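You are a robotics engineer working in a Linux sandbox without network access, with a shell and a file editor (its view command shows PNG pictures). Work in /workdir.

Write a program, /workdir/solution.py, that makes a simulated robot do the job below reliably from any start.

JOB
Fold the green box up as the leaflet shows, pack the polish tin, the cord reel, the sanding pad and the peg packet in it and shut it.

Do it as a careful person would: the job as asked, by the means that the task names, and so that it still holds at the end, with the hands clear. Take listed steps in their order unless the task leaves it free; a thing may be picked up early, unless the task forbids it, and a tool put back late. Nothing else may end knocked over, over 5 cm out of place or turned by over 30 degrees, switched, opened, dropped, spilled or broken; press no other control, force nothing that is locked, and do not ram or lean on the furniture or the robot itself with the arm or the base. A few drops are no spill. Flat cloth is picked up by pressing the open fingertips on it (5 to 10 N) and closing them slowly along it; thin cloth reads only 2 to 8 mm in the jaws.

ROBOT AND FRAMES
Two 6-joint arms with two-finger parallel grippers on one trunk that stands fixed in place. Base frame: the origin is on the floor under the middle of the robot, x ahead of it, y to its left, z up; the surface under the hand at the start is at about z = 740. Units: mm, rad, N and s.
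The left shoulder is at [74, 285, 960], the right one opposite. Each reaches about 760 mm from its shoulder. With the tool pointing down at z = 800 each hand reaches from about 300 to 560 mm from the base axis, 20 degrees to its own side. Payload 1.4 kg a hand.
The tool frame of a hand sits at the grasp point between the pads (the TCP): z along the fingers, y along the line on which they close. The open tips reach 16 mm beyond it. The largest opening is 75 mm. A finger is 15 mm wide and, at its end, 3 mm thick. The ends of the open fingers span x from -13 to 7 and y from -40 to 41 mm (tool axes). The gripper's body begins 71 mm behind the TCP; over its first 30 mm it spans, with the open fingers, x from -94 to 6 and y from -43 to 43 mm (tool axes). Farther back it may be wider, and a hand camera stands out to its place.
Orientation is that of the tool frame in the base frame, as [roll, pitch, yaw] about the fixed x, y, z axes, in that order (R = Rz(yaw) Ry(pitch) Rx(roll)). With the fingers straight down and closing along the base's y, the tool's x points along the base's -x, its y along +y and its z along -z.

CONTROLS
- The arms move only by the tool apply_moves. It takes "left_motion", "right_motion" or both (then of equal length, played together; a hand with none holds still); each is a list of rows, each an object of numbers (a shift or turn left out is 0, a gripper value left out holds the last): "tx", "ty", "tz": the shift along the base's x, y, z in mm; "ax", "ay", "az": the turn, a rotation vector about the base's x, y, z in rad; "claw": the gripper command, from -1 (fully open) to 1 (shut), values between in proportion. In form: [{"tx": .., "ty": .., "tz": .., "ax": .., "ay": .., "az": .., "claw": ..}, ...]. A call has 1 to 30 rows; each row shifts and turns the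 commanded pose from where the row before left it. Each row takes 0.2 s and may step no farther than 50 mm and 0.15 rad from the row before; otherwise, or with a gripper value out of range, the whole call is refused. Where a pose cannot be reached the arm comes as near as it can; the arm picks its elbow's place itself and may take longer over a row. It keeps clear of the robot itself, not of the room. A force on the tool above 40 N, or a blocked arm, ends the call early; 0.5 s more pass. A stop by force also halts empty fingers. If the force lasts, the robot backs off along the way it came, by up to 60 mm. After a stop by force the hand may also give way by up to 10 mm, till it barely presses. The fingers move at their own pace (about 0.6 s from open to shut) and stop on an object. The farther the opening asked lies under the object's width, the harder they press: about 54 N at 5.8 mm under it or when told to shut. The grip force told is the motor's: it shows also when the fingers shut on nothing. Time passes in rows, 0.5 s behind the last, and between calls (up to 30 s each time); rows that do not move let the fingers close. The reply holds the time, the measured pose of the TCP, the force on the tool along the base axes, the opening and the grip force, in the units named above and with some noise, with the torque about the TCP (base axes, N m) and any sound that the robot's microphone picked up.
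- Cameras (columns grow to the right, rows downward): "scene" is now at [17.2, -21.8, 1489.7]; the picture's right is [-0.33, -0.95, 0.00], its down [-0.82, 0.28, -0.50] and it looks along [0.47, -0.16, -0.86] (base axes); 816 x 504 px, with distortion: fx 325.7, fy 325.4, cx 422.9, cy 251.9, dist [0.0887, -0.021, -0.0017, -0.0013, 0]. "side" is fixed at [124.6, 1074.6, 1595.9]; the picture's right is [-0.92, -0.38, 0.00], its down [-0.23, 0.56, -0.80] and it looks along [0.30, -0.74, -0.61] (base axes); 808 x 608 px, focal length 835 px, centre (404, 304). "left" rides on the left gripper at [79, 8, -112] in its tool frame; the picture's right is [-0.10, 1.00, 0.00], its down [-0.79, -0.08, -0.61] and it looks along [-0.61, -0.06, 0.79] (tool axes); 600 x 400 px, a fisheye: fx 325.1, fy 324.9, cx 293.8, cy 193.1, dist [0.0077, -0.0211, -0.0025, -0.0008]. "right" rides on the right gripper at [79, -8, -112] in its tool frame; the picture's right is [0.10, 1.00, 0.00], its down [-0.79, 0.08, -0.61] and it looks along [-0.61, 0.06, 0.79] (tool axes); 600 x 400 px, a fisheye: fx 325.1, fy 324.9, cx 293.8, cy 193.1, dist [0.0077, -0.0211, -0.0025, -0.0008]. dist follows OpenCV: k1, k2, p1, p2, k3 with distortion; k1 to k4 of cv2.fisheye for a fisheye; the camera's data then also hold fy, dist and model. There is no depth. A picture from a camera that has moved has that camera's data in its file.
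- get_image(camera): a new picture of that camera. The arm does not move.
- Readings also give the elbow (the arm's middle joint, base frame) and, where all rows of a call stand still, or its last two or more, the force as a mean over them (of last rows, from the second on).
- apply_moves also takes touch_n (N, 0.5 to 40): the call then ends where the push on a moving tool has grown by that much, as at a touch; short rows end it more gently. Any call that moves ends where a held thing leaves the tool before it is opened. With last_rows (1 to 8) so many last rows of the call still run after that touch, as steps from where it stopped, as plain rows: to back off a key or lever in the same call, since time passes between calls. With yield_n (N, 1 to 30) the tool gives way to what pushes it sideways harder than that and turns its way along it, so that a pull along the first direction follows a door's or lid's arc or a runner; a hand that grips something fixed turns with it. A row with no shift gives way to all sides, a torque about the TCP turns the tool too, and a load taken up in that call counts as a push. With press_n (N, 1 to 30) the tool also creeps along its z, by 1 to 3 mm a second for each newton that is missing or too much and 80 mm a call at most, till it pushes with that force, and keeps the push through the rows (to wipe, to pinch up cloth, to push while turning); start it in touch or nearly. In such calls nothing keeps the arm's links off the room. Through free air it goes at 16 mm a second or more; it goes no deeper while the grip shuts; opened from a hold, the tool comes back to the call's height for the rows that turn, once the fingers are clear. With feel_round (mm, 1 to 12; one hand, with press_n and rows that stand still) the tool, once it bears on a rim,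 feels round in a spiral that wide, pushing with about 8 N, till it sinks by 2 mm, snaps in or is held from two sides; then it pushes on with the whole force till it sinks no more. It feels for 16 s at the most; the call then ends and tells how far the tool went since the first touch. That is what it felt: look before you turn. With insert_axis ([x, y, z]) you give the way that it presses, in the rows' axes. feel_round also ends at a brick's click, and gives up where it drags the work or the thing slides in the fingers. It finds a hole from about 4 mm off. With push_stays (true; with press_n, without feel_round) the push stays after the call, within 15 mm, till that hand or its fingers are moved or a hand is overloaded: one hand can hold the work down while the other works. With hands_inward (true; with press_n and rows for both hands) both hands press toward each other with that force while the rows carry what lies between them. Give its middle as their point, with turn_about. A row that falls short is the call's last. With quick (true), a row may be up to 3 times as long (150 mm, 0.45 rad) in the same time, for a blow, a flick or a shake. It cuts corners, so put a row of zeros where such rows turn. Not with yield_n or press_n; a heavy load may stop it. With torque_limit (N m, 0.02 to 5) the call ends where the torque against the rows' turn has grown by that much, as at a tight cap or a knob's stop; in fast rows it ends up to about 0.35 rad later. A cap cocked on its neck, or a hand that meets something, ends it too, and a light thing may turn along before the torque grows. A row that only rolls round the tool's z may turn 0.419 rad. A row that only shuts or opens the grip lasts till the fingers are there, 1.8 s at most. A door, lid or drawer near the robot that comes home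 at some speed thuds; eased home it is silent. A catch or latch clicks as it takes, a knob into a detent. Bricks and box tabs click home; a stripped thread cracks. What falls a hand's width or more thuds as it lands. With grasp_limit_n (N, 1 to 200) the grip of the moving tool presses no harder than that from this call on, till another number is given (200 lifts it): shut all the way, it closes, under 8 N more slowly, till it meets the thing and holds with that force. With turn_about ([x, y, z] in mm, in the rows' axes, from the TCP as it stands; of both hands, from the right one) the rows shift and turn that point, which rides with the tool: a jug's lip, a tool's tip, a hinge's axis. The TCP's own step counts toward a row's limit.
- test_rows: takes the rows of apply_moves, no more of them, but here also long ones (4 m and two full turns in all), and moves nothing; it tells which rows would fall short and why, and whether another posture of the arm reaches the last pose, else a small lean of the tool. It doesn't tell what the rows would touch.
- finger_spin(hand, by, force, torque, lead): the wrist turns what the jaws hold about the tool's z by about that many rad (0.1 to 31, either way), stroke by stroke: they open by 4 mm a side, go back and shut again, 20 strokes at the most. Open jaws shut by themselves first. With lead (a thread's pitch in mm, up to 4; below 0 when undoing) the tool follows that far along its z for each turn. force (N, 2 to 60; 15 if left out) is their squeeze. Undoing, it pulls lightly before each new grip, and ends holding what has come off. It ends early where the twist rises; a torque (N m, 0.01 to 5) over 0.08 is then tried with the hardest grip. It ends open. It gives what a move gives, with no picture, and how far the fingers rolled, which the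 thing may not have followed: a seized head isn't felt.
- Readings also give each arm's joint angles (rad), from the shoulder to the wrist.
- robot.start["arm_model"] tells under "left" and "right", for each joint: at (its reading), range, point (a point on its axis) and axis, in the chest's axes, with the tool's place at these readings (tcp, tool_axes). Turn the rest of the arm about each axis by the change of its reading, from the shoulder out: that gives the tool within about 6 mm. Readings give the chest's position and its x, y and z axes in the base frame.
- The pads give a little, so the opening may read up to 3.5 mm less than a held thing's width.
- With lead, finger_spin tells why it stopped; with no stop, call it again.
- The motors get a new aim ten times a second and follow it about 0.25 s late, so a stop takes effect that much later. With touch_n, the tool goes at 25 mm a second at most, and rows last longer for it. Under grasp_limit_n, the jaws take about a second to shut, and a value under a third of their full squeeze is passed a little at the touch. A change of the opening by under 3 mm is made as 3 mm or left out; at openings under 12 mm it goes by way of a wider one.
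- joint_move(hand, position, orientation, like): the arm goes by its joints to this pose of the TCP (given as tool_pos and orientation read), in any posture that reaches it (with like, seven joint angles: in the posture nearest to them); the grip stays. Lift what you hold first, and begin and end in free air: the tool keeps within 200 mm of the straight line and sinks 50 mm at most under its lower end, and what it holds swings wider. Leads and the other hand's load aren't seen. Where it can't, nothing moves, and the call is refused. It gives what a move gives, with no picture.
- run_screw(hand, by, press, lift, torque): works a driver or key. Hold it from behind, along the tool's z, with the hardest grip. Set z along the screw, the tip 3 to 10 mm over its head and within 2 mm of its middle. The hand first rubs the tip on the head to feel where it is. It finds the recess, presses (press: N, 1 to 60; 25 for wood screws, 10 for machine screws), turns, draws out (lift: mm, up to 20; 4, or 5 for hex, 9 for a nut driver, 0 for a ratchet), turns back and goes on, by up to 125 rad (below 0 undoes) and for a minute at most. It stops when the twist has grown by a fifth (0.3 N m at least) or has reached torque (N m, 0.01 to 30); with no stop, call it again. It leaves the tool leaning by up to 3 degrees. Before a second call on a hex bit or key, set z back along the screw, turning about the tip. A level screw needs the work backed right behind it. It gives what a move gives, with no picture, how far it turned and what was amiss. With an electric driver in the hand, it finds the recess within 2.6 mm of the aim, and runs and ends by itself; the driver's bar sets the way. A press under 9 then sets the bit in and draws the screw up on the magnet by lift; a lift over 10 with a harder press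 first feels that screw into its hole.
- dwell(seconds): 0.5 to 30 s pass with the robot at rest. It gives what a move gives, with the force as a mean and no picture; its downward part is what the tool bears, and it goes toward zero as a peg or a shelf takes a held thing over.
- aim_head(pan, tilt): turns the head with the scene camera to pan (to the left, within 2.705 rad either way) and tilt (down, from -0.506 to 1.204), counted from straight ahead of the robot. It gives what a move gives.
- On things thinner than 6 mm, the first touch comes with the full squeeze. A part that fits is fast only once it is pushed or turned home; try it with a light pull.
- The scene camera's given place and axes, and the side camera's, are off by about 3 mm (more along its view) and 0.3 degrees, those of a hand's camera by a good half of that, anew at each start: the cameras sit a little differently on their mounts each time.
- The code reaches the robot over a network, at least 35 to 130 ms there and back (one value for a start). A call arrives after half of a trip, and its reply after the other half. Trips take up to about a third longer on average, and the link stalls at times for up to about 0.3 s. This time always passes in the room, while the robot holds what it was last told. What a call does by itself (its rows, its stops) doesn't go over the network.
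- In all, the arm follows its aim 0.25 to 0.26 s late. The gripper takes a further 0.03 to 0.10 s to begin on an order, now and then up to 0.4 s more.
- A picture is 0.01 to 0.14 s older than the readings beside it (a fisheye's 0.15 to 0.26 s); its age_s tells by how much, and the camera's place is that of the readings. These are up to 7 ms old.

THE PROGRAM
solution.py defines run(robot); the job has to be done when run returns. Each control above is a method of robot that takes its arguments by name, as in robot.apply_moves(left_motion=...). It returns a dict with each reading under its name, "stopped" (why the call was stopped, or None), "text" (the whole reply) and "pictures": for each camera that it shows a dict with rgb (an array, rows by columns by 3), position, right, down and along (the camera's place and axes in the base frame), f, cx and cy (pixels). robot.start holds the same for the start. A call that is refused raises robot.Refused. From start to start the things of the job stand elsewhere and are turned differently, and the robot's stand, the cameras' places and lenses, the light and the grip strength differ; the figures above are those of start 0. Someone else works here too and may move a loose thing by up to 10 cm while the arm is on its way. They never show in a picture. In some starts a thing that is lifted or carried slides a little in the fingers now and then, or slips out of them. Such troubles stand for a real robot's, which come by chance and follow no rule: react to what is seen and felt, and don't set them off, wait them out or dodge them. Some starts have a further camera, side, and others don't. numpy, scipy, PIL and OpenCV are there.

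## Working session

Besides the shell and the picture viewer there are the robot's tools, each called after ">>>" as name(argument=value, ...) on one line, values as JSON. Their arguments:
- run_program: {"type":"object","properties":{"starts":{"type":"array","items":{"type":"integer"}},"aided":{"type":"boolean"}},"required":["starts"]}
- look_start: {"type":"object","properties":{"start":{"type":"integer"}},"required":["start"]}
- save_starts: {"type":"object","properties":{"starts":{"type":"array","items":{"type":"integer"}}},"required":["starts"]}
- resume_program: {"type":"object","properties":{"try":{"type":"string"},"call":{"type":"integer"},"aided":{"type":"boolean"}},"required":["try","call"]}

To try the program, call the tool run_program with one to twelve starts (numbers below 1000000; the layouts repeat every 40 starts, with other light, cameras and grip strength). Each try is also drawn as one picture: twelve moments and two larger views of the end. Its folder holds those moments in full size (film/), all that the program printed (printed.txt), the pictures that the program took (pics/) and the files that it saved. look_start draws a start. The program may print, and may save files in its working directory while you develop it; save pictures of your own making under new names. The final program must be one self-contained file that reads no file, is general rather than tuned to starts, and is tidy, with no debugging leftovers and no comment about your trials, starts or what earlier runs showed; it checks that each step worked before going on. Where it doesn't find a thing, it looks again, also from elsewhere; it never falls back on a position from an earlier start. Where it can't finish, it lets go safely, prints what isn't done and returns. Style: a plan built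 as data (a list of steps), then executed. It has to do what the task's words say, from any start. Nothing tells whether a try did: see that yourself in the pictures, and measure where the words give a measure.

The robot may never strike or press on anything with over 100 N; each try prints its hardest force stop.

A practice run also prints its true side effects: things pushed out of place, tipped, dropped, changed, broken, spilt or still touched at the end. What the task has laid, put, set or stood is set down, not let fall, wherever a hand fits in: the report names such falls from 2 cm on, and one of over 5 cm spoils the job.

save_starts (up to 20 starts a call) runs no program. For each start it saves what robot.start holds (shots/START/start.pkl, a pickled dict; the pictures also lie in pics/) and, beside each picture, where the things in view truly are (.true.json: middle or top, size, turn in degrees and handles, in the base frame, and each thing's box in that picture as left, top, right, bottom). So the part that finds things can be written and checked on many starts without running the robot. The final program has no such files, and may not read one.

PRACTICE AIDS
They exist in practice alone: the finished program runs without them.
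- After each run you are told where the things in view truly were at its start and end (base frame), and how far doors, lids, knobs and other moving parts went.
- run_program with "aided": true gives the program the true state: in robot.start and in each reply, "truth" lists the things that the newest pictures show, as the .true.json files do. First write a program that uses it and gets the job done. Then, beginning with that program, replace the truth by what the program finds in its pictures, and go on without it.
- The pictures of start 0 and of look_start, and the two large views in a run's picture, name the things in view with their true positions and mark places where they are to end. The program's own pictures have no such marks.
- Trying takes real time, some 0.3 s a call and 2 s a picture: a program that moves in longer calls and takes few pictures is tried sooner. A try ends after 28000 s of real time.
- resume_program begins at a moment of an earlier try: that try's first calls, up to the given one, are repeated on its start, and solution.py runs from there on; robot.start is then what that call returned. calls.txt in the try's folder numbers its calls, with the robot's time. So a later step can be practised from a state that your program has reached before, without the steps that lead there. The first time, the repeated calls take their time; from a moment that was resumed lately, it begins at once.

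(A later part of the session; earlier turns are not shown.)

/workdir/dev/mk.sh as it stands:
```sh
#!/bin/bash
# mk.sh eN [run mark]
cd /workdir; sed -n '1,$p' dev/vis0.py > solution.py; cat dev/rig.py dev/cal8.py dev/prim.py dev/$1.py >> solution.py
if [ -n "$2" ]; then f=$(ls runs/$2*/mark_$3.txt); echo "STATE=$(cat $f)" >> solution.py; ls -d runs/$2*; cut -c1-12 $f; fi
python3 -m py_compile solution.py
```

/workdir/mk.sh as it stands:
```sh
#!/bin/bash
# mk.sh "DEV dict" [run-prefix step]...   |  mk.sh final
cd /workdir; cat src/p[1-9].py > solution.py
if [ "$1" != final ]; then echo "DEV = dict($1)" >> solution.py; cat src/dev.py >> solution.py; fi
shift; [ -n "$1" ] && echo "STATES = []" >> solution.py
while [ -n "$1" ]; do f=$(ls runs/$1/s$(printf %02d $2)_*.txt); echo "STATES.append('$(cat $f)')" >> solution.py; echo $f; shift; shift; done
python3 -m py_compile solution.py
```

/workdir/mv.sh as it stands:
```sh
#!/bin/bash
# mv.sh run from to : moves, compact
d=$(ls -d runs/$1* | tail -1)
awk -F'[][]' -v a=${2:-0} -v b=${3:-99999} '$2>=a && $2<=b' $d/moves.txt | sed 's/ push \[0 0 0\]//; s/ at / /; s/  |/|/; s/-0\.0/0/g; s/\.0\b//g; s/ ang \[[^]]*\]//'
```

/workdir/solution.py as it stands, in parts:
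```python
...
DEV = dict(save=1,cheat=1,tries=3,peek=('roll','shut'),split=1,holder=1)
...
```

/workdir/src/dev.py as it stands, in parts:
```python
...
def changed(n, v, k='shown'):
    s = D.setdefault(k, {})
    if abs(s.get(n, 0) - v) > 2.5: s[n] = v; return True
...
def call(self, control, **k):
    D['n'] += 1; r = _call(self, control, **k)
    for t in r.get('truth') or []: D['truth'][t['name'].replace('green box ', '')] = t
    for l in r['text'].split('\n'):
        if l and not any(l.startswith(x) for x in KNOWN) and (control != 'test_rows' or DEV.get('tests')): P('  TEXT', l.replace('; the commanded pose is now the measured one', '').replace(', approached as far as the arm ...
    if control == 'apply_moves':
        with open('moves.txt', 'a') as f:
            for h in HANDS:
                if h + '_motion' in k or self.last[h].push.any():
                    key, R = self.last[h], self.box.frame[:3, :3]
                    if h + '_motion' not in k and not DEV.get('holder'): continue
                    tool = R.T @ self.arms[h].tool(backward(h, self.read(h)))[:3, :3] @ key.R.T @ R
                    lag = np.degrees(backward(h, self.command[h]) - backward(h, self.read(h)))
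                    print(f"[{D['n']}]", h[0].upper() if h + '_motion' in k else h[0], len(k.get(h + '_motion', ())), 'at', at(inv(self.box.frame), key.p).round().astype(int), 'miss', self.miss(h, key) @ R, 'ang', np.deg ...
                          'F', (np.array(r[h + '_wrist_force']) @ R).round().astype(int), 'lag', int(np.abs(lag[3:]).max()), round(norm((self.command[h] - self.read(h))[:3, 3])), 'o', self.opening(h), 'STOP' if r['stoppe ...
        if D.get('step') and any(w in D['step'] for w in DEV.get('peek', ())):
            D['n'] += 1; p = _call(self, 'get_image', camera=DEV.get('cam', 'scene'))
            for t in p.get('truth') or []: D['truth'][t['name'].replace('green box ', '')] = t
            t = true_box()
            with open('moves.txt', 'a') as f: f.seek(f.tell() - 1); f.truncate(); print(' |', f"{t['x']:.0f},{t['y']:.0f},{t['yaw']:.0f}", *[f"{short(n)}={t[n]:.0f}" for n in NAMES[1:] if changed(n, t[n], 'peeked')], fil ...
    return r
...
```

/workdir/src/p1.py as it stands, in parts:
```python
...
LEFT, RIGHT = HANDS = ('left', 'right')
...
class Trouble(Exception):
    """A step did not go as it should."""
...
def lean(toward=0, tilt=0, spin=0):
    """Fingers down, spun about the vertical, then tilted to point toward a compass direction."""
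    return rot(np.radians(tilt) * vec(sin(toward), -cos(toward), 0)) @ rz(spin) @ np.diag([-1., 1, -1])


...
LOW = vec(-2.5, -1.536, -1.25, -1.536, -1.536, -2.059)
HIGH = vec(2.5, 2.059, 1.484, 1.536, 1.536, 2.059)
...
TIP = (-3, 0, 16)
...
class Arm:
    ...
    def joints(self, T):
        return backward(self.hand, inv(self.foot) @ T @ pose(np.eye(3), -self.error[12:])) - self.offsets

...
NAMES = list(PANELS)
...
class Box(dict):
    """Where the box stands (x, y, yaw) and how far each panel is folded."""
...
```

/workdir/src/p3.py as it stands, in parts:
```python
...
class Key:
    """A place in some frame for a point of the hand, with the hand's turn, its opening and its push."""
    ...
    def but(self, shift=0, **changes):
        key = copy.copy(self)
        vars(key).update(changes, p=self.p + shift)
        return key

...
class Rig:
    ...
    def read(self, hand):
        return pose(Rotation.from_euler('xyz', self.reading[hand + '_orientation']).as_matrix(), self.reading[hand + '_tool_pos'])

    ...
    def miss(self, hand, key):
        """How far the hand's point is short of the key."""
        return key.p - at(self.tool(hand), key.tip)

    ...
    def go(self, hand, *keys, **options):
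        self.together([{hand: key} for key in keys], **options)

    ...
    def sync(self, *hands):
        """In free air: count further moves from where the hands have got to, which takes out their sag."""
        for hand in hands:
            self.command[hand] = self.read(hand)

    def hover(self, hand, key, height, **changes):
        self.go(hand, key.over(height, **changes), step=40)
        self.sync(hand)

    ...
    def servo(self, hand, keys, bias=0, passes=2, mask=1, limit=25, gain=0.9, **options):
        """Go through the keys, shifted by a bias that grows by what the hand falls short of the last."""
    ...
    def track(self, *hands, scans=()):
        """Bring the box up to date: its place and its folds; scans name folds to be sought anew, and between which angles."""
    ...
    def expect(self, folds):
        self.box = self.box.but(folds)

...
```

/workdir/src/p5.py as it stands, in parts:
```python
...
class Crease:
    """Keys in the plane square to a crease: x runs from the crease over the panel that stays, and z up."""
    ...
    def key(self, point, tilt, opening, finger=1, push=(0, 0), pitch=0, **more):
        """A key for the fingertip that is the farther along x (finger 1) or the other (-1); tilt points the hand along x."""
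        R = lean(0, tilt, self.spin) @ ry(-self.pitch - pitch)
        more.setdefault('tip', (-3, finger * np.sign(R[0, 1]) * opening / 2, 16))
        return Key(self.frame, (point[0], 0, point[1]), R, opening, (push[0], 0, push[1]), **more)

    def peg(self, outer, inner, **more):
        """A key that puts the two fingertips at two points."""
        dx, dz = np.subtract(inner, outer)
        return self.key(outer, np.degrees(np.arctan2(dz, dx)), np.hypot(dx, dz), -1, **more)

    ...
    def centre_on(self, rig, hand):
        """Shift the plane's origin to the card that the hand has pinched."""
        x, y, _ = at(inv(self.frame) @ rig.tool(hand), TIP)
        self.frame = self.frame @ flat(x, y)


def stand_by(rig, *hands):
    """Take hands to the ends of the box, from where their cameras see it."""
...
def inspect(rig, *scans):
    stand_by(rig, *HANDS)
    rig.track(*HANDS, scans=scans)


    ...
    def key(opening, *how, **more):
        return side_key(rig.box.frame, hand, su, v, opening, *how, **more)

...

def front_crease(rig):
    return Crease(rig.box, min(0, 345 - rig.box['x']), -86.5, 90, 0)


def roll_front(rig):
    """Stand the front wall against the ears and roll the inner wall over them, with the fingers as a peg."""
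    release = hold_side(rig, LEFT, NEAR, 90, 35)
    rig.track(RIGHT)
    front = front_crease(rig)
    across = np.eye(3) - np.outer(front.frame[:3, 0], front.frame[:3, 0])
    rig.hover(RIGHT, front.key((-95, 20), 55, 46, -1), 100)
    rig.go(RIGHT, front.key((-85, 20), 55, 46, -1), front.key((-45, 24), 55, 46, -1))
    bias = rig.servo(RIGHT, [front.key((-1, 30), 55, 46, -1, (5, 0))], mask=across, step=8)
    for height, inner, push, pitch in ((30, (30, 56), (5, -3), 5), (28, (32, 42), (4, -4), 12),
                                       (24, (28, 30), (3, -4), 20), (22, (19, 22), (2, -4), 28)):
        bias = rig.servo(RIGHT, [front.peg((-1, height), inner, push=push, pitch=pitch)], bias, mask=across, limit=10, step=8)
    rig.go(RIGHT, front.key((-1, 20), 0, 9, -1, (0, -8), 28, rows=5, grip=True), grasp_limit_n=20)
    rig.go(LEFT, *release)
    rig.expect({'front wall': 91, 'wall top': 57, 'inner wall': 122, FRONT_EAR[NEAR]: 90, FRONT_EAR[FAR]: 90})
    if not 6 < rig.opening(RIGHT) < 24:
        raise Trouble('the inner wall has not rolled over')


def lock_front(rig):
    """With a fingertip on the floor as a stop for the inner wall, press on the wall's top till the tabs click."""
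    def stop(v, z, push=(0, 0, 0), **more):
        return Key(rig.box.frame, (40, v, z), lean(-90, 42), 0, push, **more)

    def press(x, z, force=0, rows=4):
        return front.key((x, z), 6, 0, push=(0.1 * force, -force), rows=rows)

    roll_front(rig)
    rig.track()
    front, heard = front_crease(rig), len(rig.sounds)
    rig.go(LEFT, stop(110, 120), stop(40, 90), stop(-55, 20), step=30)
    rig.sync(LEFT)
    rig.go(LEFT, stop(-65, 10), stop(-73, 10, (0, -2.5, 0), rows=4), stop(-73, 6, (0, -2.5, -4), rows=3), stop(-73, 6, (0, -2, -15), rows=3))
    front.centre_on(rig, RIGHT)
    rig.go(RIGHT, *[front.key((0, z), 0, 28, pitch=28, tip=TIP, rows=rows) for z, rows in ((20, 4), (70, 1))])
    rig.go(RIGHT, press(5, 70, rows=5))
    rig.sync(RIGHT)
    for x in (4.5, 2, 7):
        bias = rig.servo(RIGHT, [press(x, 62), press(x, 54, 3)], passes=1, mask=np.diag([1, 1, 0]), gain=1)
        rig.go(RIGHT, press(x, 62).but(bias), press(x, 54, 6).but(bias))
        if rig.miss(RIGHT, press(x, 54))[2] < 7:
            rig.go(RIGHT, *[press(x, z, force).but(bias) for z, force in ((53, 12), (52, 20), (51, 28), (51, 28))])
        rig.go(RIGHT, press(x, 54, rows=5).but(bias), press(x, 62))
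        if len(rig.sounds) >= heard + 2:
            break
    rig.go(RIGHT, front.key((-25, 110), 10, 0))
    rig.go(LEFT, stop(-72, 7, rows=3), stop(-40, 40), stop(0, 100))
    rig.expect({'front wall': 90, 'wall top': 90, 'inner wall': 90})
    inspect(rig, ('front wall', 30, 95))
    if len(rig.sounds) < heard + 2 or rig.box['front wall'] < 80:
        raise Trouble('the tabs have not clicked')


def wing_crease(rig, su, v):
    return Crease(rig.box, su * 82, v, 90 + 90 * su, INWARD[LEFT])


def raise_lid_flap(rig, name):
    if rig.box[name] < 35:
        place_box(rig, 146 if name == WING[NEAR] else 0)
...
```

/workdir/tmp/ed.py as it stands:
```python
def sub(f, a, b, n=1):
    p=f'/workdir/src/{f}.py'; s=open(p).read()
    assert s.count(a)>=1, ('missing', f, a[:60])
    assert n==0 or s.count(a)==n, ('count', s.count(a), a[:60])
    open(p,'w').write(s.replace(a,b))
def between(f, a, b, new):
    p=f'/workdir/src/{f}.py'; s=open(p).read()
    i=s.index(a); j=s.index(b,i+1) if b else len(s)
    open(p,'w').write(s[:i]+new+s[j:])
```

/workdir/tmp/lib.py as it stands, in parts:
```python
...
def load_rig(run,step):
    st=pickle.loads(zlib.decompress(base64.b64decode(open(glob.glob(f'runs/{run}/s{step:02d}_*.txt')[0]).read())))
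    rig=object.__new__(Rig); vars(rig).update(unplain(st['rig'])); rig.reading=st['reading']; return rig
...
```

```bash
cd /workdir; cat runs/074_start8/out.txt; ./mv.sh 074 413
```

```text
[388] === 14 roll the inner wall over and lock it t=648 real=0
[396]   track r at 369,16,0 err 3.4,-2.5,-0.2 WT=16(+5) nbe=92(+4) sh=0.63
[419]   track  at 369,16,0 err 3.9,-2.3,-0.1 FW=91 WT=59 IW=121 nfe=90 nbe=92(+4) ffe=90 sh=0.91
[464]   track lr at 355,-15,15 err 4.8,-3.8,0.1 FW=52(-6) WT=32(+57) IW=72(+18) nfe=87 nbe=31(+65) ffe=87(+8) fbe=87 sh=0.64
[464]   TROUBLE the tabs have not clicked
[464] FAILED roll the inner wall over and lock it the tabs have not clicked
[413] R 1 [-24 -88 21] miss [2.6 -0.3 1] push [0 2 -4] F [0 -2 2] lag 0 8 o 18.6| 369,16,0
[415] R 5 [-27 -87 20] miss [-0.5 -0.1 2.8] push [0 0 -8] F [-2 -2 9] lag 3 30 o 11.1| 369,16,0 WT=49
[417] L 16 [-88 95 113] miss [0.3 0 1.4] F [0 0 -1] lag 0 1 o 40.2| 369,16,0 WT=59 IW=121
[420] L 21 [40 -55 20] miss [-1 2 -3.9] F [1 0 0] lag 0 4 o 0| 369,16,0
[422] L 12 [40 -73 6] miss [-1.4 4.8 -14.2] push [0 -2 -15] F [-10 8 24] lag 7 89 o 0| 374,11,-3
[424] R 7 [-28 -86 70] miss [0.5 2.2 1.7] F [2 3 0] lag 0 3 o 27.9| 379,11,-3 WT=52 BW=5 fs=88
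[426] R 5 [-28 -81 70] miss [1.9 5.3 -0.3] F [-5 -4 2] lag 0 5 o 9.9| 379,10,-3
[428] R 8 [-28 -81 54] miss [7.6 3.9 -5.7] push [0 0 -3] F [-1 -1 6] lag 2 13 o 9.9| 378,10,-3
[430] R 8 [-20 -77 54] miss [17.6 8.9 3.6] push [0 1 -6] F [-6 -4 7] lag 4 16 o 9.6| 378,10,-3 BW=2
[432] R 16 [-20 -77 51] miss [24.7 10.2 24.4] push [0 3 -28] F [1 -1 19] lag 4 38 o 9| 378,9,-3 WT=56
[434] R 9 [-28 -81 62] miss [7.4 6.7 9.7] F [3 2 0] lag 1 13 o 9| 380,8,-3
[436] R 8 [-28 -84 54] miss [7.2 5.3 4.3] push [0 0 -3] F [0 0 3] lag 2 6 o 9.3| 380,7,-2
[438] R 8 [-21 -79 54] miss [12.8 10.8 2.3] push [0 1 -6] F [-3 -1 7] lag 4 15 o 9| 381,6,-2
[440] R 16 [-21 -79 51] miss [21.8 12.4 24.3] push [0 3 -28] F [1 1 20] lag 4 38 o 8.7| 380,6,-2
[442] R 9 [-28 -84 62] miss [6.1 6.5 10.6] F [5 3 0] lag 1 13 o 9| 381,5,-2
[444] R 8 [-28 -79 54] miss [6.1 11.5 4.2] push [0 0 -3] F [0 -1 3] lag 2 10 o 9| 381,5,-2
[446] R 8 [-22 -67 54] miss [12.4 22.8 5.4] push [0 1 -6] F [-3 -5 5] lag 4 20 o 8.4| 382,5,-2 WT=60
[448] R 16 [-22 -67 51] miss [21.1 23.1 24.7] push [0 3 -28] F [-1 -3 20] lag 5 38 o 8.4| 381,5,-2
[450] R 9 [-28 -79 62] miss [5.7 11.4 12.1] F [3 1 0] lag 1 16 o 8.7| 382,5,-2
[452] R 3 [-28 -111 110] miss [-7.3 2.6 21.4] F [6 4 -11] lag 3 23 o 9.3| 374,-8,5 WT=56 BW=-2
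[454] L 11 [40 0 100] miss [0.5 -0.2 6.4] F [4 -1 -2] lag 0 6 o 0| 357,-1,8 nbe=31 fbe=87
[456] L 4 [40 0 110] miss [0.6 -0.4 8.4] F [1 -2 -1] lag 0 8 o 0| 357,-1,8
[458] L 15 [-41 390 130] miss [1.3 0.4 4.4] F [0 0 0] lag 1 5 o 75| 357,-1,8
[460] R 14 [-39 -250 130] miss [-1.8 -5.1 0.3] F [-1 0 -1] lag 1 5 o 75| 355,-15,15 FW=52 WT=32 IW=72 nfe=87 ffe=87
```

```bash
cd /workdir; cat > /tmp/t.py <<'EOF'
exec(open('tmp/lib.py').read())
rig=load_rig('068_start8',14)
for x in (345,370,385,400,420,440,460):
  for y in (10,):
    b=Box(x=x,y=y,yaw=0); f=Crease(b,0,-86.5,90,0)
    ks=[f.key((-95,100),55,46,-1),f.key((-85,20),55,46,-1),f.key((-1,30),55,46,-1,(5,0))]
    for h,inner,push,pitch in ((30,(30,56),(5,-3),5),(28,(32,42),(4,-4),12),(24,(28,30),(3,-4),20),(22,(19,22),(2,-4),28)): ks.append(f.peg((-1,h),inner,push=push,pitch=pitch))
    ks+= [f.key((-1,20),0,9,-1,(0,-8),28), f.key((0,70),0,28,pitch=28,tip=TIP), f.key((5,70),6,0), f.key((5,51),6,0,push=(3,-28))]
    out=[]
    for k in ks:
        q=rig.arms[RIGHT].joints(k.pose); m=np.degrees(np.minimum(q-LOW,HIGH-q)); out.append(f'{m.min():.0f}j{m.argmin()}')
    l=Key(b.frame,(0,-72,9),lean(-90,42),12); q=rig.arms[LEFT].joints(l.pose); m=np.degrees(np.minimum(q-LOW,HIGH-q))
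    print(x,y,*out,'| L',f'{m.min():.0f}j{m.argmin()}')
EOF
python3 /tmp/t.py
```

```text
345 10 34j4 34j4 37j4 49j2 50j2 49j2 50j2 49j2 52j2 42j3 45j3 | L 56j4
370 10 34j4 34j4 37j4 54j4 56j2 55j2 55j2 54j2 56j2 39j3 42j3 | L 55j4
385 10 34j4 34j4 36j4 54j4 60j2 58j2 58j2 57j2 59j2 37j3 40j3 | L 55j4
400 10 34j4 34j4 36j4 54j4 64j2 61j2 61j2 60j2 62j2 35j3 38j3 | L 54j4
420 10 34j4 34j4 36j4 53j4 69j2 66j2 65j2 64j2 67j3 31j3 35j3 | L 54j4
440 10 34j4 34j4 36j4 53j4 68j3 71j3 70j2 69j2 65j3 28j3 31j3 | L 53j4
460 10 34j3 34j4 36j4 53j4 65j3 69j3 71j3 72j4 64j3 23j3 27j3 | L 47j2
```

```bash
cd /workdir; cat > /tmp/e.py <<'EOF'
exec(open('tmp/ed.py').read())
sub('p5',"Key(rig.box.frame, (40, v, z), lean(-90, 42), 0, push, **more)","Key(rig.box.frame, (-25, v, z), lean(-90, 42), 10, push, **more)")
sub('p5',"Crease(rig.box, min(0, 345 - rig.box['x']), -86.5, 90, 0)","Crease(rig.box, 5, -86.5, 90, 0)")
sub('p5',"rig.go(LEFT, stop(-65, 10), stop(-73, 10, (0, -2.5, 0), rows=4), stop(-73, 6, (0, -2.5, -4), rows=3), stop(-73, 6, (0, -2, -15), rows=3))",
 "rig.go(LEFT, stop(-63, 16), stop(-72, 16, (0, -3, 0), rows=4), stop(-72, 8, (0, -3, -4), rows=3), stop(-72, 8, (0, -3, -15), rows=3))")
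sub('p5',"stop(-55, 20), step=30","stop(-52, 25), step=30")
sub('p5',"stop(-72, 7, rows=3)","stop(-70, 10, rows=3)")
EOF
python3 /tmp/e.py; ./mk.sh "save=1,cheat=1,tries=1,only=1,peek=('roll the',),cam='right',holder=0" 068_start8 14
```

```text
runs/068_start8/s14_388.txt
```

>>> resume_program(try="068_start8", call=388, aided=true)

```text
start 8: the program ran to its end; ended at 730 s after 72 calls; force stops 0; side effects: none; picture: runs/075_start8/film.png
truly, at the start (base frame, mm): green box middle [384.0, -27.0, 741.0], turned 3.0 degrees; polish tin middle [382.0, -286.0, 750.0], turned 178.0 degrees; green box inside top [384.0, -25.0, 743.0], turned 3.0 degrees; cord reel middle [547.0, -278.0, 751.0], turned 79.0 degrees; sanding pad middle [291.0, -368.0, 750.0], turned -25.0 degrees; peg packet middle [245.0, -227.0, 750.0], turned 78.0 degrees; green box left side middle [274.0, -32.0, 741.0], turned to 0.0 degrees (shut 90.0, open 0.0); green box left back ear middle [269.0, 78.0, 741.0], turned to 0.0 degrees (shut 90.0, open 0.0); green box left front ear middle [280.0, -145.0, 741.0], turned to -0.0 degrees (shut 90.0, open 0.0); green box back wall middle [379.0, 84.0, 741.0], turned to -0.0 degrees (shut 90.0, open 0.0); green box front wall middle [390.0, -138.0, 741.0], turned to -0.0 degrees (shut 90.0, open 0.0); green box wall top middle [391.0, -165.0, 741.0], turned to -0.0 degrees (shut 90.0, open 0.0); green box left lid wing middle [273.0, 187.0, 741.0], turned to 0.0 degrees (shut 90.0, open 0.0); green box inner wall middle [393.0, -192.0, 741.0], turned to 0.0 degrees (shut 90.0, open 0.0); green box right side middle [495.0, -21.0, 741.0], turned to 0.0 degrees (shut 90.0, open 0.0); green box lid middle [374.0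, 189.0, 741.0], turned to 0.0 degrees (shut 90.0, open 0.0)
truly, at the end (base frame, mm): green box middle [370.0, -5.0, 741.0], turned 1.0 degrees; polish tin middle [424.0, -453.0, 750.0], turned 179.0 degrees; green box inside top [370.0, -3.0, 743.0], turned 1.0 degrees; cord reel middle [516.0, -333.0, 751.0], turned 80.0 degrees; sanding pad middle [291.0, -368.0, 750.0], turned -25.0 degrees; peg packet middle [424.0, -363.0, 750.0], turned 0.0 degrees; green box wall top middle [372.0, -121.0, 783.0], turned to 39.1 degrees (shut 90.0, open 0.0); green box inner wall middle [372.0, -98.0, 794.0], turned to 70.8 degrees (shut 90.0, open 0.0); green box lid flap middle [362.0, 312.0, 742.0], turned to 0.1 degrees (shut 90.0, open 0.0); green box front wall middle [372.0, -106.0, 761.0], turned to 52.3 degrees (shut 90.0, open 0.0); green box left front ear middle [314.0, -91.0, 766.0], turned to 87.3 degrees (shut 90.0, open 0.0); green box right front ear middle [429.0, -88.0, 765.0], turned to 87.9 degrees (shut 90.0, open 0.0); green box lid middle [365.0, 211.0, 741.0], turned to -0.0 degrees (shut 90.0, open 0.0); green box left lid wing middle [264.0, 212.0, 742.0], turned to 0.1 degrees (shut 90.0, open 0.0); green box left side middle [283.0, -7.0, 766.0], turned to 89.9 degrees (shut 90.0, open 0.0); green box right lid wing middle [465.0, 217.0, 742.0], turned to 0.3 degrees (shut 90.0, open 0.0)
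truly, parts that move: green box left side turns from 90 (shut) to 0 (open) degrees: 0 at the start, 0 to 90 on the way, 89.9 at the end; green box left back ear turns from 90 (shut) to 0 (open) degrees: 0 at the start, 0 to 92.1 on the way, 92 at the end; green box left front ear turns from 90 (shut) to 0 (open) degrees: -0 at the start, -0 to 90 on the way, 87.3 at the end; green box back wall turns from 90 (shut) to 0 (open) degrees: -0 at the start, -1.4 to 0.2 on the way, -0 at the end; green box front wall turns from 90 (shut) to 0 (open) degrees: -0 at the start, -0 to 90.6 on the way, 52.3 at the end; green box wall top turns from 90 (shut) to 0 (open) degrees: -0 at the start, -0 to 69.3 on the way, 39.1 at the end; green box left lid wing turns from 90 (shut) to 0 (open) degrees: 0 at the start, 0 to 0.2 on the way, 0.1 at the end; green box inner wall turns from 90 (shut) to 0 (open) degrees: 0 at the start, 0 to 127.3 on the way, 70.8 at the end
```

```bash
cd /workdir; cat runs/075_start8/out.txt; ./mv.sh 075 409
```

```text
[388] === 14 roll the inner wall over and lock it t=648 real=0
[396]   track r at 369,16,0 err 3.5,-2.3,-0.1 WT=16(+5) nbe=92(+4) sh=0.63
[417]   track  at 369,17,0 err 5.0,-1.9,0.2 FW=91 WT=58 IW=122 nfe=90 nbe=92(+4) ffe=90 sh=0.99
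[460]   track lr at 370,-5,1 err 3.6,-2.9,0.1 FW=52(-9) WT=39(+48) IW=71(+19) nfe=87 sh=0.70
[460]   TROUBLE the tabs have not clicked
[460] FAILED roll the inner wall over and lock it the tabs have not clicked
[409] R 3 [9 -88 21] miss [4.3 -1.2 -2.9] push [0 3 -4] F [-2 -4 6] lag 1 11 o 28.2| 370,17,1 IW=106
[411] R 3 [9 -88 19] miss [3.7 -1.4 -2.8] push [0 2 -4] F [-1 -3 5] lag 0 12 o 19.2| 370,17,1 IW=126
[413] R 5 [5 -88 20] miss [-1 -1.8 0.9] push [0 0 -8] F [0 1 8] lag 3 35 o 12.9| 370,17,1 WT=44
[415] L 16 [-88 95 113] miss [-0.7 1.9 1.2] F [0 -2 -1] lag 0 2 o 40.2| 369,17,0 WT=58 IW=122
[418] L 21 [-25 -52 25] miss [0.8 1.8 -1.8] F [3 -1 -1] lag 0 3 o 10.2| 369,17,0
[420] L 11 [-25 -72 8] miss [0.4 0.6 2.8] push [0 -3 -15] F [2 3 13] lag 5 61 o 9.3| 369,16,0
[422] R 7 [3 -85 70] miss [1.5 2.4 1.2] F [1 0 -2] lag 0 3 o 28.2| 369,16,0
[424] R 5 [3 -80 70] miss [2.3 0.2 -2.2] F [-2 -2 -1] lag 0 3 o 4.8| 369,16,0
[426] R 8 [3 -80 54] miss [0.2 -0.5 2.4] push [0 0 -3] F [-1 -1 2] lag 0 6 o 0| 369,16,0
[428] R 8 [3 -81 54] miss [2.7 0.3 1.4] push [0 1 -6] F [2 0 6] lag 1 14 o 0| 369,16,0
[430] R 16 [3 -81 51] miss [5.8 1 3.8] push [0 3 -28] F [1 -2 29] lag 4 69 o 0| 369,16,0 WT=69 IW=109
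[432] R 9 [3 -80 62] miss [1.2 0.3 5.2] F [0 0 0] lag 0 5 o 0| 369,16,0
[434] R 8 [3 -83 54] miss [0.9 -1.2 2] push [0 0 -3] F [3 1 3] lag 0 6 o 0| 369,16,0
[436] R 8 [4 -84 54] miss [0.7 0.4 2.3] push [0 1 -6] F [3 1 6] lag 1 14 o 0| 369,16,0
[438] R 16 [4 -84 51] miss [4.5 0.2 3.5] push [0 3 -28] F [2 -3 28] lag 4 70 o 0| 369,16,0
[440] R 9 [3 -83 62] miss [1.8 0.4 5] F [0 -1 -1] lag 0 5 o 0| 369,16,0
[442] R 8 [3 -78 54] miss [0.7 0.9 6] push [0 0 -3] F [-3 -1 1] lag 0 3 o 0| 369,15,0
[444] R 8 [3 -77 54] miss [1 0.8 10.8] push [0 1 -6] F [2 2 1] lag 0 7 o 0| 369,15,0
[446] R 9 [3 -78 62] miss [0.3 -1 4.4] F [1 0 0] lag 0 4 o 0| 369,15,0
[448] R 3 [3 -110 110] miss [-0.7 -1.4 2.7] F [3 2 0] lag 0 3 o 0| 369,15,0
[450] L 11 [-25 0 100] miss [-2.1 1 4.2] F [1 -1 0] lag 0 5 o 10.2| 370,-5,1 FW=52 WT=39 IW=71 nfe=87
[452] L 4 [-25 0 110] miss [-0.4 -0.4 5.5] F [2 -1 0] lag 0 5 o 10.2| 370,-5,1
[454] L 16 [-38 390 130] miss [-0.2 2 1.7] F [-1 0 -1] lag 0 3 o 75| 370,-5,1
[456] R 14 [-41 -250 130] miss [-2 -2.2 1] F [0 0 1] lag 0 3 o 75| 370,-5,1
```

```bash
cd /workdir; cat > /tmp/e.py <<'EOF'
exec(open('tmp/ed.py').read())
sub('dev',"""for n in NAMES[1:] if changed(n, t[n], 'peeked')], file=f)""","""for n in NAMES[1:] if changed(n, t[n], 'peeked')], *[f"{t[n]:.1f}" for n in DEV.get('show', ())], file=f)""")
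between('p5','    for x in (4.5, 2, 7):','    rig.go(RIGHT, front.key((-25, 110), 10, 0))','''    for x, opening in ((3, 10), (3, 14), (3, 18), (3, 8), (3, 3)):
        rig.go(LEFT, rig.last[LEFT].but(opening=opening))
        bias = rig.servo(RIGHT, [press(x, 62), press(x, 54, 3)], passes=1, mask=np.diag([1, 1, 0]), gain=1)
        rig.go(RIGHT, press(x, 62).but(bias), press(x, 54, 6).but(bias))
        if rig.miss(RIGHT, press(x, 54))[2] < 7:
            for z, force in ((53, 12), (52, 20), (51, 28)):
                rig.go(RIGHT, press(x, z, force).but(bias))
        rig.go(RIGHT, press(x, 54, rows=5).but(bias), press(x, 62))
        if len(rig.sounds) >= heard + 2:
            break
''')
EOF
python3 /tmp/e.py; ./mk.sh "save=1,cheat=1,tries=1,only=1,peek=('roll the',),cam='left',holder=0,show=('front wall','wall top','inner wall')" 068_start8 14
```

```text
runs/068_start8/s14_388.txt
```

>>> resume_program(try="068_start8", call=388, aided=true)

```text
start 8: the program ran to its end; ended at 726 s after 76 calls; force stops 0; side effects: none; picture: runs/076_start8/film.png
truly, at the start (base frame, mm): green box middle [384.0, -27.0, 741.0], turned 3.0 degrees; polish tin middle [382.0, -286.0, 750.0], turned 178.0 degrees; green box inside top [384.0, -25.0, 743.0], turned 3.0 degrees; cord reel middle [547.0, -278.0, 751.0], turned 79.0 degrees; sanding pad middle [291.0, -368.0, 750.0], turned -25.0 degrees; peg packet middle [245.0, -227.0, 750.0], turned 78.0 degrees; green box left side middle [274.0, -32.0, 741.0], turned to 0.0 degrees (shut 90.0, open 0.0); green box left back ear middle [269.0, 78.0, 741.0], turned to 0.0 degrees (shut 90.0, open 0.0); green box left front ear middle [280.0, -145.0, 741.0], turned to -0.0 degrees (shut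 90.0, open 0.0); green box back wall middle [379.0, 84.0, 741.0], turned to -0.0 degrees (shut 90.0, open 0.0); green box front wall middle [390.0, -138.0, 741.0], turned to -0.0 degrees (shut 90.0, open 0.0); green box wall top middle [391.0, -165.0, 741.0], turned to -0.0 degrees (shut 90.0, open 0.0); green box left lid wing middle [273.0, 187.0, 741.0], turned to 0.0 degrees (shut 90.0, open 0.0); green box inner wall middle [393.0, -192.0, 741.0], turned to 0.0 degrees (shut 90.0, open 0.0); green box right side middle [495.0, -21.0, 741.0], turned to 0.0 degrees (shut 90.0, open 0.0); green box lid middle [374.0, 189.0, 741.0], turned to 0.0 degrees (shut 90.0, open 0.0)
truly, at the end (base frame, mm): green box middle [369.0, 15.0, 741.0], turned 0.0 degrees; polish tin middle [424.0, -453.0, 750.0], turned 179.0 degrees; green box inside top [369.0, 17.0, 743.0], turned 0.0 degrees; cord reel middle [516.0, -333.0, 751.0], turned 80.0 degrees; sanding pad middle [291.0, -368.0, 750.0], turned -25.0 degrees; peg packet middle [424.0, -363.0, 750.0], turned 0.0 degrees; green box lid flap middle [369.0, 332.0, 742.0], turned to 0.0 degrees (shut 90.0, open 0.0); green box wall top middle [369.0, -69.0, 790.0], turned to 78.4 degrees (shut 90.0, open 0.0); green box left front ear middle [312.0, -69.0, 765.0], turned to 89.6 degrees (shut 90.0, open 0.0); green box front wall middle [369.0, -72.0, 766.0], turned to 89.5 degrees (shut 90.0, open 0.0); green box inner wall middle [369.0, -65.0, 767.0], turned to 100.6 degrees (shut 90.0, open 0.0); green box right front ear middle [426.0, -68.0, 765.0], turned to 89.6 degrees (shut 90.0, open 0.0); green box left lid wing middle [268.0, 234.0, 742.0], turned to 0.1 degrees (shut 90.0, open 0.0); green box lid middle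 [369.0, 231.0, 741.0], turned to -0.0 degrees (shut 90.0, open 0.0); green box right lid wing middle [470.0, 234.0, 742.0], turned to 0.3 degrees (shut 90.0, open 0.0); green box left side middle [283.0, 15.0, 766.0], turned to 90.3 degrees (shut 90.0, open 0.0)
truly, parts that move: green box left side turns from 90 (shut) to 0 (open) degrees: 0 at the start, 0 to 90.3 on the way, 90.3 at the end; green box left back ear turns from 90 (shut) to 0 (open) degrees: 0 at the start, 0 to 92.1 on the way, 92.1 at the end; green box left front ear turns from 90 (shut) to 0 (open) degrees: -0 at the start, -0 to 90 on the way, 89.6 at the end; green box back wall turns from 90 (shut) to 0 (open) degrees: -0 at the start, -1 to 0.2 on the way, 0 at the end; green box front wall turns from 90 (shut) to 0 (open) degrees: -0 at the start, -0 to 90.6 on the way, 89.5 at the end; green box wall top turns from 90 (shut) to 0 (open) degrees: -0 at the start, -0 to 80.1 on the way, 78.4 at the end; green box left lid wing turns from 90 (shut) to 0 (open) degrees: 0 at the start, 0 to 0.2 on the way, 0.1 at the end; green box inner wall turns from 90 (shut) to 0 (open) degrees: 0 at the start, 0 to 127.1 on the way, 100.6 at the end
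```

```bash
cd /workdir; cat runs/076_start8/out.txt; ./mv.sh 076 413
```

```text
[388] === 14 roll the inner wall over and lock it t=648 real=0
[396]   track r at 369,16,0 err 3.4,-2.5,-0.2 WT=16(+5) nbe=92(+4) sh=0.63
[415]   track  at 369,16,0 err 4.0,-1.8,0.0 FW=91 WT=58 IW=121 nfe=90 nbe=92(+4) ffe=90 sh=1.00
[446]   TEXT heard: click, click
[464]   track lr at 369,15,0 err 4.2,-2.8,-0.2 WT=78(+13) IW=101(-10) nfe=90(-8) ffe=90(-8) sh=0.82
[464] END t=726 real=171
[413] L 16 [-88 95 113] miss [-1.7 1.8 0.8] F [1 -1 -1] lag 0 3 o 39.6| 369,16,0 WT=58 IW=121 90.6 58.4 120.9
[416] L 21 [-25 -52 25] miss [-0.9 2.6 -1.6] F [5 -1 -3] lag 0 3 o 10.2| 369,16,0 90.5 59.1 120.3
[418] L 11 [-25 -72 8] miss [3.7 -0.3 3.2] push [0 -3 -15] F [0 3 15] lag 5 59 o 9.6| 369,16,0 90.5 59.2 120.1
[420] R 7 [4 -84 70] miss [0.6 1.6 1.2] F [1 0 -2] lag 0 2 o 27.6| 369,16,0 90.5 56.6 120.1
[422] R 5 [4 -79 70] miss [1 0 -2] F [3 1 0] lag 0 2 o 0| 369,16,0 90.5 56.6 120.1
[424] L 3 [-25 -72 8] miss [3.8 -0.3 3.2] push [0 -3 -15] F [0 2 13] lag 5 59 o 9.3| 369,16,0 90.5 56.6 120.1
[426] R 8 [4 -81 54] miss [1.6 1.2 1.6] push [0 0 -3] F [-3 -2 3] lag 0 6 o 0| 369,16,0 90.5 56.6 120.1
[428] R 8 [6 -80 54] miss [2.1 1.3 1.7] push [0 1 -6] F [-2 -1 6] lag 1 14 o 0| 369,16,0 90.5 56.7 120.1
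[430] R 4 [6 -80 53] miss [2.6 0.7 2] push [0 1 -12] F [2 -1 11] lag 2 30 o 0| 369,16,0 WT=63 IW=114 90.5 63 114.4
[432] R 4 [6 -80 52] miss [2.9 0.5 2.6] push [0 2 -20] F [1 -2 21] lag 3 51 o 0| 369,16,0 WT=69 IW=109 90.5 68.7 109.3
[434] R 4 [6 -80 51] miss [5.3 1.6 3.7] push [0 3 -28] F [1 -3 27] lag 5 70 o 0| 369,16,0 90.5 68.7 109.2
[436] R 9 [4 -81 62] miss [-0.1 -0.3 4.5] F [3 2 -2] lag 0 5 o 0| 369,16,0 89.9 67.2 110.3
[438] L 3 [-25 -72 8] miss [4 1.2 2.1] push [0 -3 -15] F [-1 3 14] lag 6 60 o 12.6| 369,15,0 IW=114 90.2 66.4 113.5
[440] R 8 [4 -81 54] miss [0.5 0.6 2.3] push [0 0 -3] F [0 -1 3] lag 0 6 o 0| 369,15,0 WT=66 90.2 66 113.8
[442] R 8 [5 -81 54] miss [1.9 0.9 2.7] push [0 1 -6] F [-4 -4 5] lag 1 13 o 0| 369,15,0 90.2 65.8 114
[444] R 4 [5 -81 53] miss [2 1.4 2.6] push [0 1 -12] F [-3 -4 12] lag 2 29 o 0| 369,15,0 90.2 66 113.8
[446] R 4 [5 -81 52] miss [2.4 0.8 3.6] push [0 2 -20] F [0 -4 20] lag 3 50 o 0| 369,15,0 WT=80 IW=100 90.1 80 100.4
[448] R 4 [5 -81 51] miss [4.3 1.6 4.6] push [0 3 -28] F [1 -3 27] lag 5 69 o 0| 369,15,0 90.5 80.1 100.3
[450] R 9 [4 -81 62] miss [0.6 0.9 5.9] F [1 0 -1] lag 0 6 o 0| 369,15,0 89.6 80.1 100.3
[452] R 3 [4 -109 110] miss [-1.2 0.7 2.9] F [3 2 0] lag 0 3 o 0| 369,15,0 89.6 80.1 100.3
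[454] L 11 [-25 0 100] miss [-0.7 -1 2.6] F [1 -1 0] lag 0 3 o 9| 369,15,0 89.5 78.4 100.6
[456] L 4 [-25 0 110] miss [-0.2 -1.1 3.2] F [-1 0 -1] lag 0 3 o 9| 369,15,0 89.5 78.4 100.6
[458] L 16 [-40 390 130] miss [1.7 -0.6 1.6] F [1 0 1] lag 0 3 o 75| 369,15,0 89.5 78.4 100.6
[460] R 14 [-40 -250 130] miss [-2 0.1 3.9] F [1 0 0] lag 0 4 o 75| 369,15,0 89.5 78.4 100.6
```

```bash
cd /workdir; cat > /tmp/e.py <<'EOF'
exec(open('tmp/ed.py').read())
between('p5','def lock_front(rig):','def wing_crease','''def lock_front(rig):
    """With the fingertips on the floor as a stop for the inner wall, press on the wall's top till the tabs click."""
    def stop(v, z, push=(0, 0, 0), **more):
        return Key(rig.box.frame, (-25, v, z), lean(-90, 42), 9, push, **more)

    def press(x, tilt):
        def key(z, force=0, rows=4):
            return front.key((x, z), tilt, 0, push=(0.1 * force, -force), rows=rows)

        bias = rig.servo(RIGHT, [key(62), key(54, 3)], passes=1, mask=np.diag([1, 1, 0]), gain=1)
        rig.go(RIGHT, key(62).but(bias), key(54, 6).but(bias))
        if rig.miss(RIGHT, key(54))[2] < 8:
            rig.go(RIGHT, *[key(z, force).but(bias) for z, force in ((53, 12), (52, 20), (51, 27), (51, 27))])
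        rig.go(RIGHT, key(54, rows=5).but(bias), key(62))

    front, heard = roll_front(rig), len(rig.sounds)
    rig.track()
    rig.go(LEFT, stop(110, 120), stop(40, 90), stop(-52, 25), step=30)
    rig.sync(LEFT)
    rig.go(LEFT, stop(-63, 16), stop(-72, 16, (0, -3, 0), rows=4), stop(-72, 8, (0, -3, -4), rows=3), stop(-72, 8, (0, -3, -15), rows=3))
    front.centre_on(rig, RIGHT)
    rig.go(RIGHT, *[front.key((0, z), 0, 28, pitch=28, tip=TIP, rows=rows) for z, rows in ((20, 4), (70, 1))], front.key((3, 70), 6, 0, rows=5))
    rig.sync(RIGHT)
    for x, opening in ((3, 14), (5, 18), (1.5, 22), (4, 26)):
        if len(rig.sounds) < heard + 2:
            rig.go(LEFT, rig.last[LEFT].but(opening=opening))
            press(x, 6)
    rig.go(RIGHT, front.key((-15, 90), 6, 0))
    rig.go(LEFT, stop(-66, 12, rows=4), stop(-40, 40), stop(0, 100))
    if len(rig.sounds) < heard + 2:
        rig.expect({'front wall': 52, 'wall top': 35, 'inner wall': 71})
        raise Trouble('the tabs have not clicked')
    stand_by(rig, LEFT)
    rig.hover(RIGHT, front.key((3, 70), -12, 0), 70)
    for x in (2.5, 4.5):
        press(x, -12)
    rig.expect({'front wall': 90, 'wall top': 90, 'inner wall': 90})
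    inspect(rig, ('front wall', 30, 95))
    if rig.box['front wall'] < 80:
        raise Trouble('the front wall does not stay upright')


''')
between('p5','def front_crease(rig):','def roll_front','')
sub('p5',"    front = front_crease(rig)\n    across","    front = Crease(rig.box, 5, -86.5, 90, 0)\n    across")
sub('p5',"""        raise Trouble('the inner wall has not rolled over')
""","""        raise Trouble('the inner wall has not rolled over')
    return front
""")
EOF
python3 /tmp/e.py; ./mk.sh "save=1,cheat=1,tries=1,only=6,peek=('roll the','wing','tuck'),cam='scene',holder=0,show=('wall top','inner wall')" 068_start8 14
```

```text
runs/068_start8/s14_388.txt
```

>>> resume_program(try="068_start8", call=388, aided=true)

```text
start 8: the program ran to its end; ended at 972 s after 308 calls; force stops 0; side effects: none; picture: runs/077_start8/film.png
truly, at the start (base frame, mm): green box middle [384.0, -27.0, 741.0], turned 3.0 degrees; polish tin middle [382.0, -286.0, 750.0], turned 178.0 degrees; green box inside top [384.0, -25.0, 743.0], turned 3.0 degrees; cord reel middle [547.0, -278.0, 751.0], turned 79.0 degrees; sanding pad middle [291.0, -368.0, 750.0], turned -25.0 degrees; peg packet middle [245.0, -227.0, 750.0], turned 78.0 degrees; green box left side middle [274.0, -32.0, 741.0], turned to 0.0 degrees (shut 90.0, open 0.0); green box left back ear middle [269.0, 78.0, 741.0], turned to 0.0 degrees (shut 90.0, open 0.0); green box left front ear middle [280.0, -145.0, 741.0], turned to -0.0 degrees (shut 90.0, open 0.0); green box back wall middle [379.0, 84.0, 741.0], turned to -0.0 degrees (shut 90.0, open 0.0); green box front wall middle [390.0, -138.0, 741.0], turned to -0.0 degrees (shut 90.0, open 0.0); green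 box wall top middle [391.0, -165.0, 741.0], turned to -0.0 degrees (shut 90.0, open 0.0); green box left lid wing middle [273.0, 187.0, 741.0], turned to 0.0 degrees (shut 90.0, open 0.0); green box inner wall middle [393.0, -192.0, 741.0], turned to 0.0 degrees (shut 90.0, open 0.0); green box right side middle [495.0, -21.0, 741.0], turned to 0.0 degrees (shut 90.0, open 0.0); green box lid middle [374.0, 189.0, 741.0], turned to 0.0 degrees (shut 90.0, open 0.0)
truly, at the end (base frame, mm): green box middle [373.0, 14.0, 742.0], turned 2.0 degrees; polish tin middle [424.0, -453.0, 750.0], turned 179.0 degrees; green box inside top [373.0, 16.0, 743.0], turned 2.0 degrees; cord reel middle [516.0, -333.0, 751.0], turned 80.0 degrees; sanding pad middle [291.0, -368.0, 750.0], turned -25.0 degrees; peg packet middle [424.0, -363.0, 750.0], turned 0.0 degrees; green box lid flap middle [361.0, 320.0, 759.0], turned to 64.8 degrees (shut 90.0, open 0.0); green box wall top middle [376.0, -69.0, 789.0], turned to 91.9 degrees (shut 90.0, open 0.0); green box left front ear middle [319.0, -72.0, 766.0], turned to 89.6 degrees (shut 90.0, open 0.0); green box front wall middle [377.0, -73.0, 766.0], turned to 89.4 degrees (shut 90.0, open 0.0); green box inner wall middle [376.0, -66.0, 766.0], turned to 87.3 degrees (shut 90.0, open 0.0); green box left lid wing middle [285.0, 230.0, 760.0], turned to 98.4 degrees (shut 90.0, open 0.0); green box lid middle [364.0, 230.0, 741.0], turned to 0.0 degrees (shut 90.0, open 0.0); green box right front ear middle [433.0, -67.0, 765.0], turned to 89.6 degrees (shut 90.0, open 0.0); green box right lid wing middle [443.0, 237.0, 760.0], turned to 100.2 degrees (shut 90.0, open 0.0); green box left side middle [287.0, 11.0,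 766.0], turned to 89.6 degrees (shut 90.0, open 0.0)
truly, parts that move: green box left side turns from 90 (shut) to 0 (open) degrees: 0 at the start, 0 to 89.8 on the way, 89.6 at the end; green box left back ear turns from 90 (shut) to 0 (open) degrees: 0 at the start, 0 to 92.1 on the way, 91.7 at the end; green box left front ear turns from 90 (shut) to 0 (open) degrees: -0 at the start, -0 to 90.5 on the way, 89.6 at the end; green box back wall turns from 90 (shut) to 0 (open) degrees: -0 at the start, -0.8 to 0.2 on the way, -0.1 at the end; green box front wall turns from 90 (shut) to 0 (open) degrees: -0 at the start, -0 to 90.7 on the way, 89.4 at the end; green box wall top turns from 90 (shut) to 0 (open) degrees: -0 at the start, -0 to 93.7 on the way, 91.9 at the end; green box left lid wing turns from 90 (shut) to 0 (open) degrees: 0 at the start, 0 to 167.3 on the way, 98.4 at the end; green box inner wall turns from 90 (shut) to 0 (open) degrees: 0 at the start, 0 to 128.8 on the way, 87.3 at the end
```

```bash
cd /workdir; cat runs/077_start8/out.txt; ./mv.sh 077 420 | head -24
```

```text
[388] === 14 roll the inner wall over and lock it t=648 real=0
[396]   track r at 369,16,0 err 3.1,-2.3,-0.2 WT=16(+5) nbe=92(+5) sh=0.63
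[411]   TEXT stopped in row 3 (right hand): the held thing left the tool
[423]   track  at 369,17,0 err 4.1,-2.8,-0.0 FW=91 WT=59 IW=121 nfe=90 nbe=92(+5) ffe=90 sh=0.99
[446]   TEXT heard: click, click
[480]   track lr at 368,14,0 err 4.2,-2.7,-0.3 WT=92 IW=87 nfe=90(-8) ffe=90(-8) sh=0.84
[480] === 15 raise the near wing t=756 real=234
[522]   track lr at 373,16,1 err 4.2,-3.5,-0.5 IW=87(+5) nfe=90(-7) nw=64(+12) ffe=90(-5) sh=0.79
[522] === 16 raise the far wing t=796 real=320
[562]   track lr at 372,16,1 err 4.3,-3.5,-0.1 WT=92(+6) nfe=90(-7) ffe=90(-5) fw=65(+4) sh=0.82
[562] === 17 raise the tuck t=835 real=411
[624]   track lr at 371,12,1 err 3.7,-3.5,-0.0 tuc=65 nfe=90(-7) ffe=90(-6) sh=0.78
[624] === 18 set the far wing upright t=896 real=549
[630]   track l at 371,12,1 err 3.9,-3.1,-0.1  sh=0.80
[660]   track lr at 373,14,3 err 4.4,-4.4,-0.6 WT=92(+5) nfe=90(-7) ffe=90(-6) fw=100 sh=0.78
[660] === 19 set the near wing upright t=935 real=625
[666]   track l at 373,14,3 err 4.5,-4.0,-0.6 WT=92(+5) sh=0.83
[696]   track lr at 373,14,2 err 3.9,-4.0,0.1 WT=92(+6) nfe=90(-7) nw=98 ffe=90(-6) sh=0.78
[696] END t=972 real=710
[421] L 16 [-87 95 113] miss [2.5 -3.1 2.6] F [0 0 -1] lag 1 4 o 40.2| 369,17,0 WT=59 IW=121 58.7 120.7
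[424] L 21 [-25 -52 25] miss [1 -1.3 -2.2] F [-2 1 1] lag 1 3 o 8.1| 369,17,0 59.2 120.2
[426] L 11 [-25 -72 8] miss [-0.1 -0.5 3.8] push [0 -3 -15] F [-2 4 15] lag 5 60 o 7.5| 369,16,0 59.3 120.1
[428] R 12 [4 -80 70] miss [1.9 -0.6 0.7] F [-4 -3 0] lag 0 2 o 0| 369,16,0 WT=55 55.2 120.9
[430] L 3 [-25 -72 8] miss [0.2 0.7 3] push [0 -3 -15] F [-3 5 14] lag 6 61 o 11.1| 369,16,0 57.2 122
[432] R 8 [4 -80 54] miss [0.7 -1.1 2.6] push [0 0 -3] F [-1 0 1] lag 0 6 o 0| 369,16,0 WT=58 57.9 121.4
[434] R 8 [4 -81 54] miss [1.8 0.4 1.4] push [0 1 -6] F [4 3 6] lag 1 14 o 0| 369,16,0 58.2 121.1
[436] R 16 [4 -81 51] miss [5.3 0.2 3.8] push [0 3 -27] F [1 -2 26] lag 4 67 o 0| 369,16,0 WT=77 IW=104 76.6 103.8
[438] R 9 [4 -80 62] miss [0.8 -0.4 2.5] F [2 1 -1] lag 0 2 o 0| 369,16,0 77.1 103.3
[440] L 3 [-25 -72 8] miss [0.2 0.8 1.9] push [0 -3 -15] F [0 5 14] lag 6 62 o 13.5| 369,15,0 WT=68 IW=112 68.4 111.6
[442] R 8 [4 -78 54] miss [1.4 -0.3 4.8] push [0 0 -3] F [0 0 0] lag 0 4 o 0| 369,15,0 67.2 112.7
[444] R 8 [5 -78 54] miss [2.9 0.6 4.2] push [0 1 -6] F [-2 -2 5] lag 1 12 o 0| 369,15,0 66.6 113.3
[446] R 16 [5 -78 51] miss [4.6 1 5.1] push [0 3 -27] F [1 -3 26] lag 4 67 o 0| 369,15,0 WT=80 IW=100 80.2 100.2
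[448] R 9 [4 -78 62] miss [1.5 -2 5] F [0 0 0] lag 0 5 o 0| 369,15,0 80.2 100.2
[450] R 2 [4 -98 90] miss [-1 -4.3 2.4] F [2 1 -1] lag 0 5 o 0| 369,15,0 80.2 100.2
[452] L 10 [-25 0 100] miss [-2 -1 3.3] F [2 1 -1] lag 0 4 o 9| 368,16,0 78.6 100.4
[454] L 4 [-25 0 110] miss [-0.2 -1.9 6.2] F [3 0 0] lag 1 6 o 9| 368,16,0 78.6 100.4
[456] L 16 [-40 390 130] miss [0.8 -0.4 2.1] F [-1 -1 -1] lag 0 2 o 74.7| 368,16,0 78.6 100.4
[458] R 3 [4 -80 70] miss [-0.2 -2.1 -0.9] F [-5 -4 0] lag 0 2 o 0| 368,16,0 78.6 100.4
[460] R 8 [4 -81 54] miss [0 -0.6 4.9] push [0 0 -3] F [-1 0 2] lag 0 3 o 0| 368,16,0 78.6 100.4
[462] R 8 [4 -81 54] miss [0.1 -1.3 5.4] push [0 1 -6] F [0 0 5] lag 1 10 o 0| 368,16,0 78.6 100.4
[464] R 16 [4 -81 51] miss [1.6 -4.4 6.9] push [0 3 -27] F [1 0 26] lag 7 64 o 0| 368,16,0 WT=94 IW=87 93.7 86.9
[466] R 9 [4 -81 62] miss [1.6 1.2 4.8] F [0 0 -2] lag 0 5 o 0| 368,14,0 92.3 86.8
[468] R 8 [4 -79 54] miss [-0.2 -0.1 6.8] push [0 0 -3] F [0 -1 0] lag 0 2 o 0| 368,14,0 92.3 86.8
```

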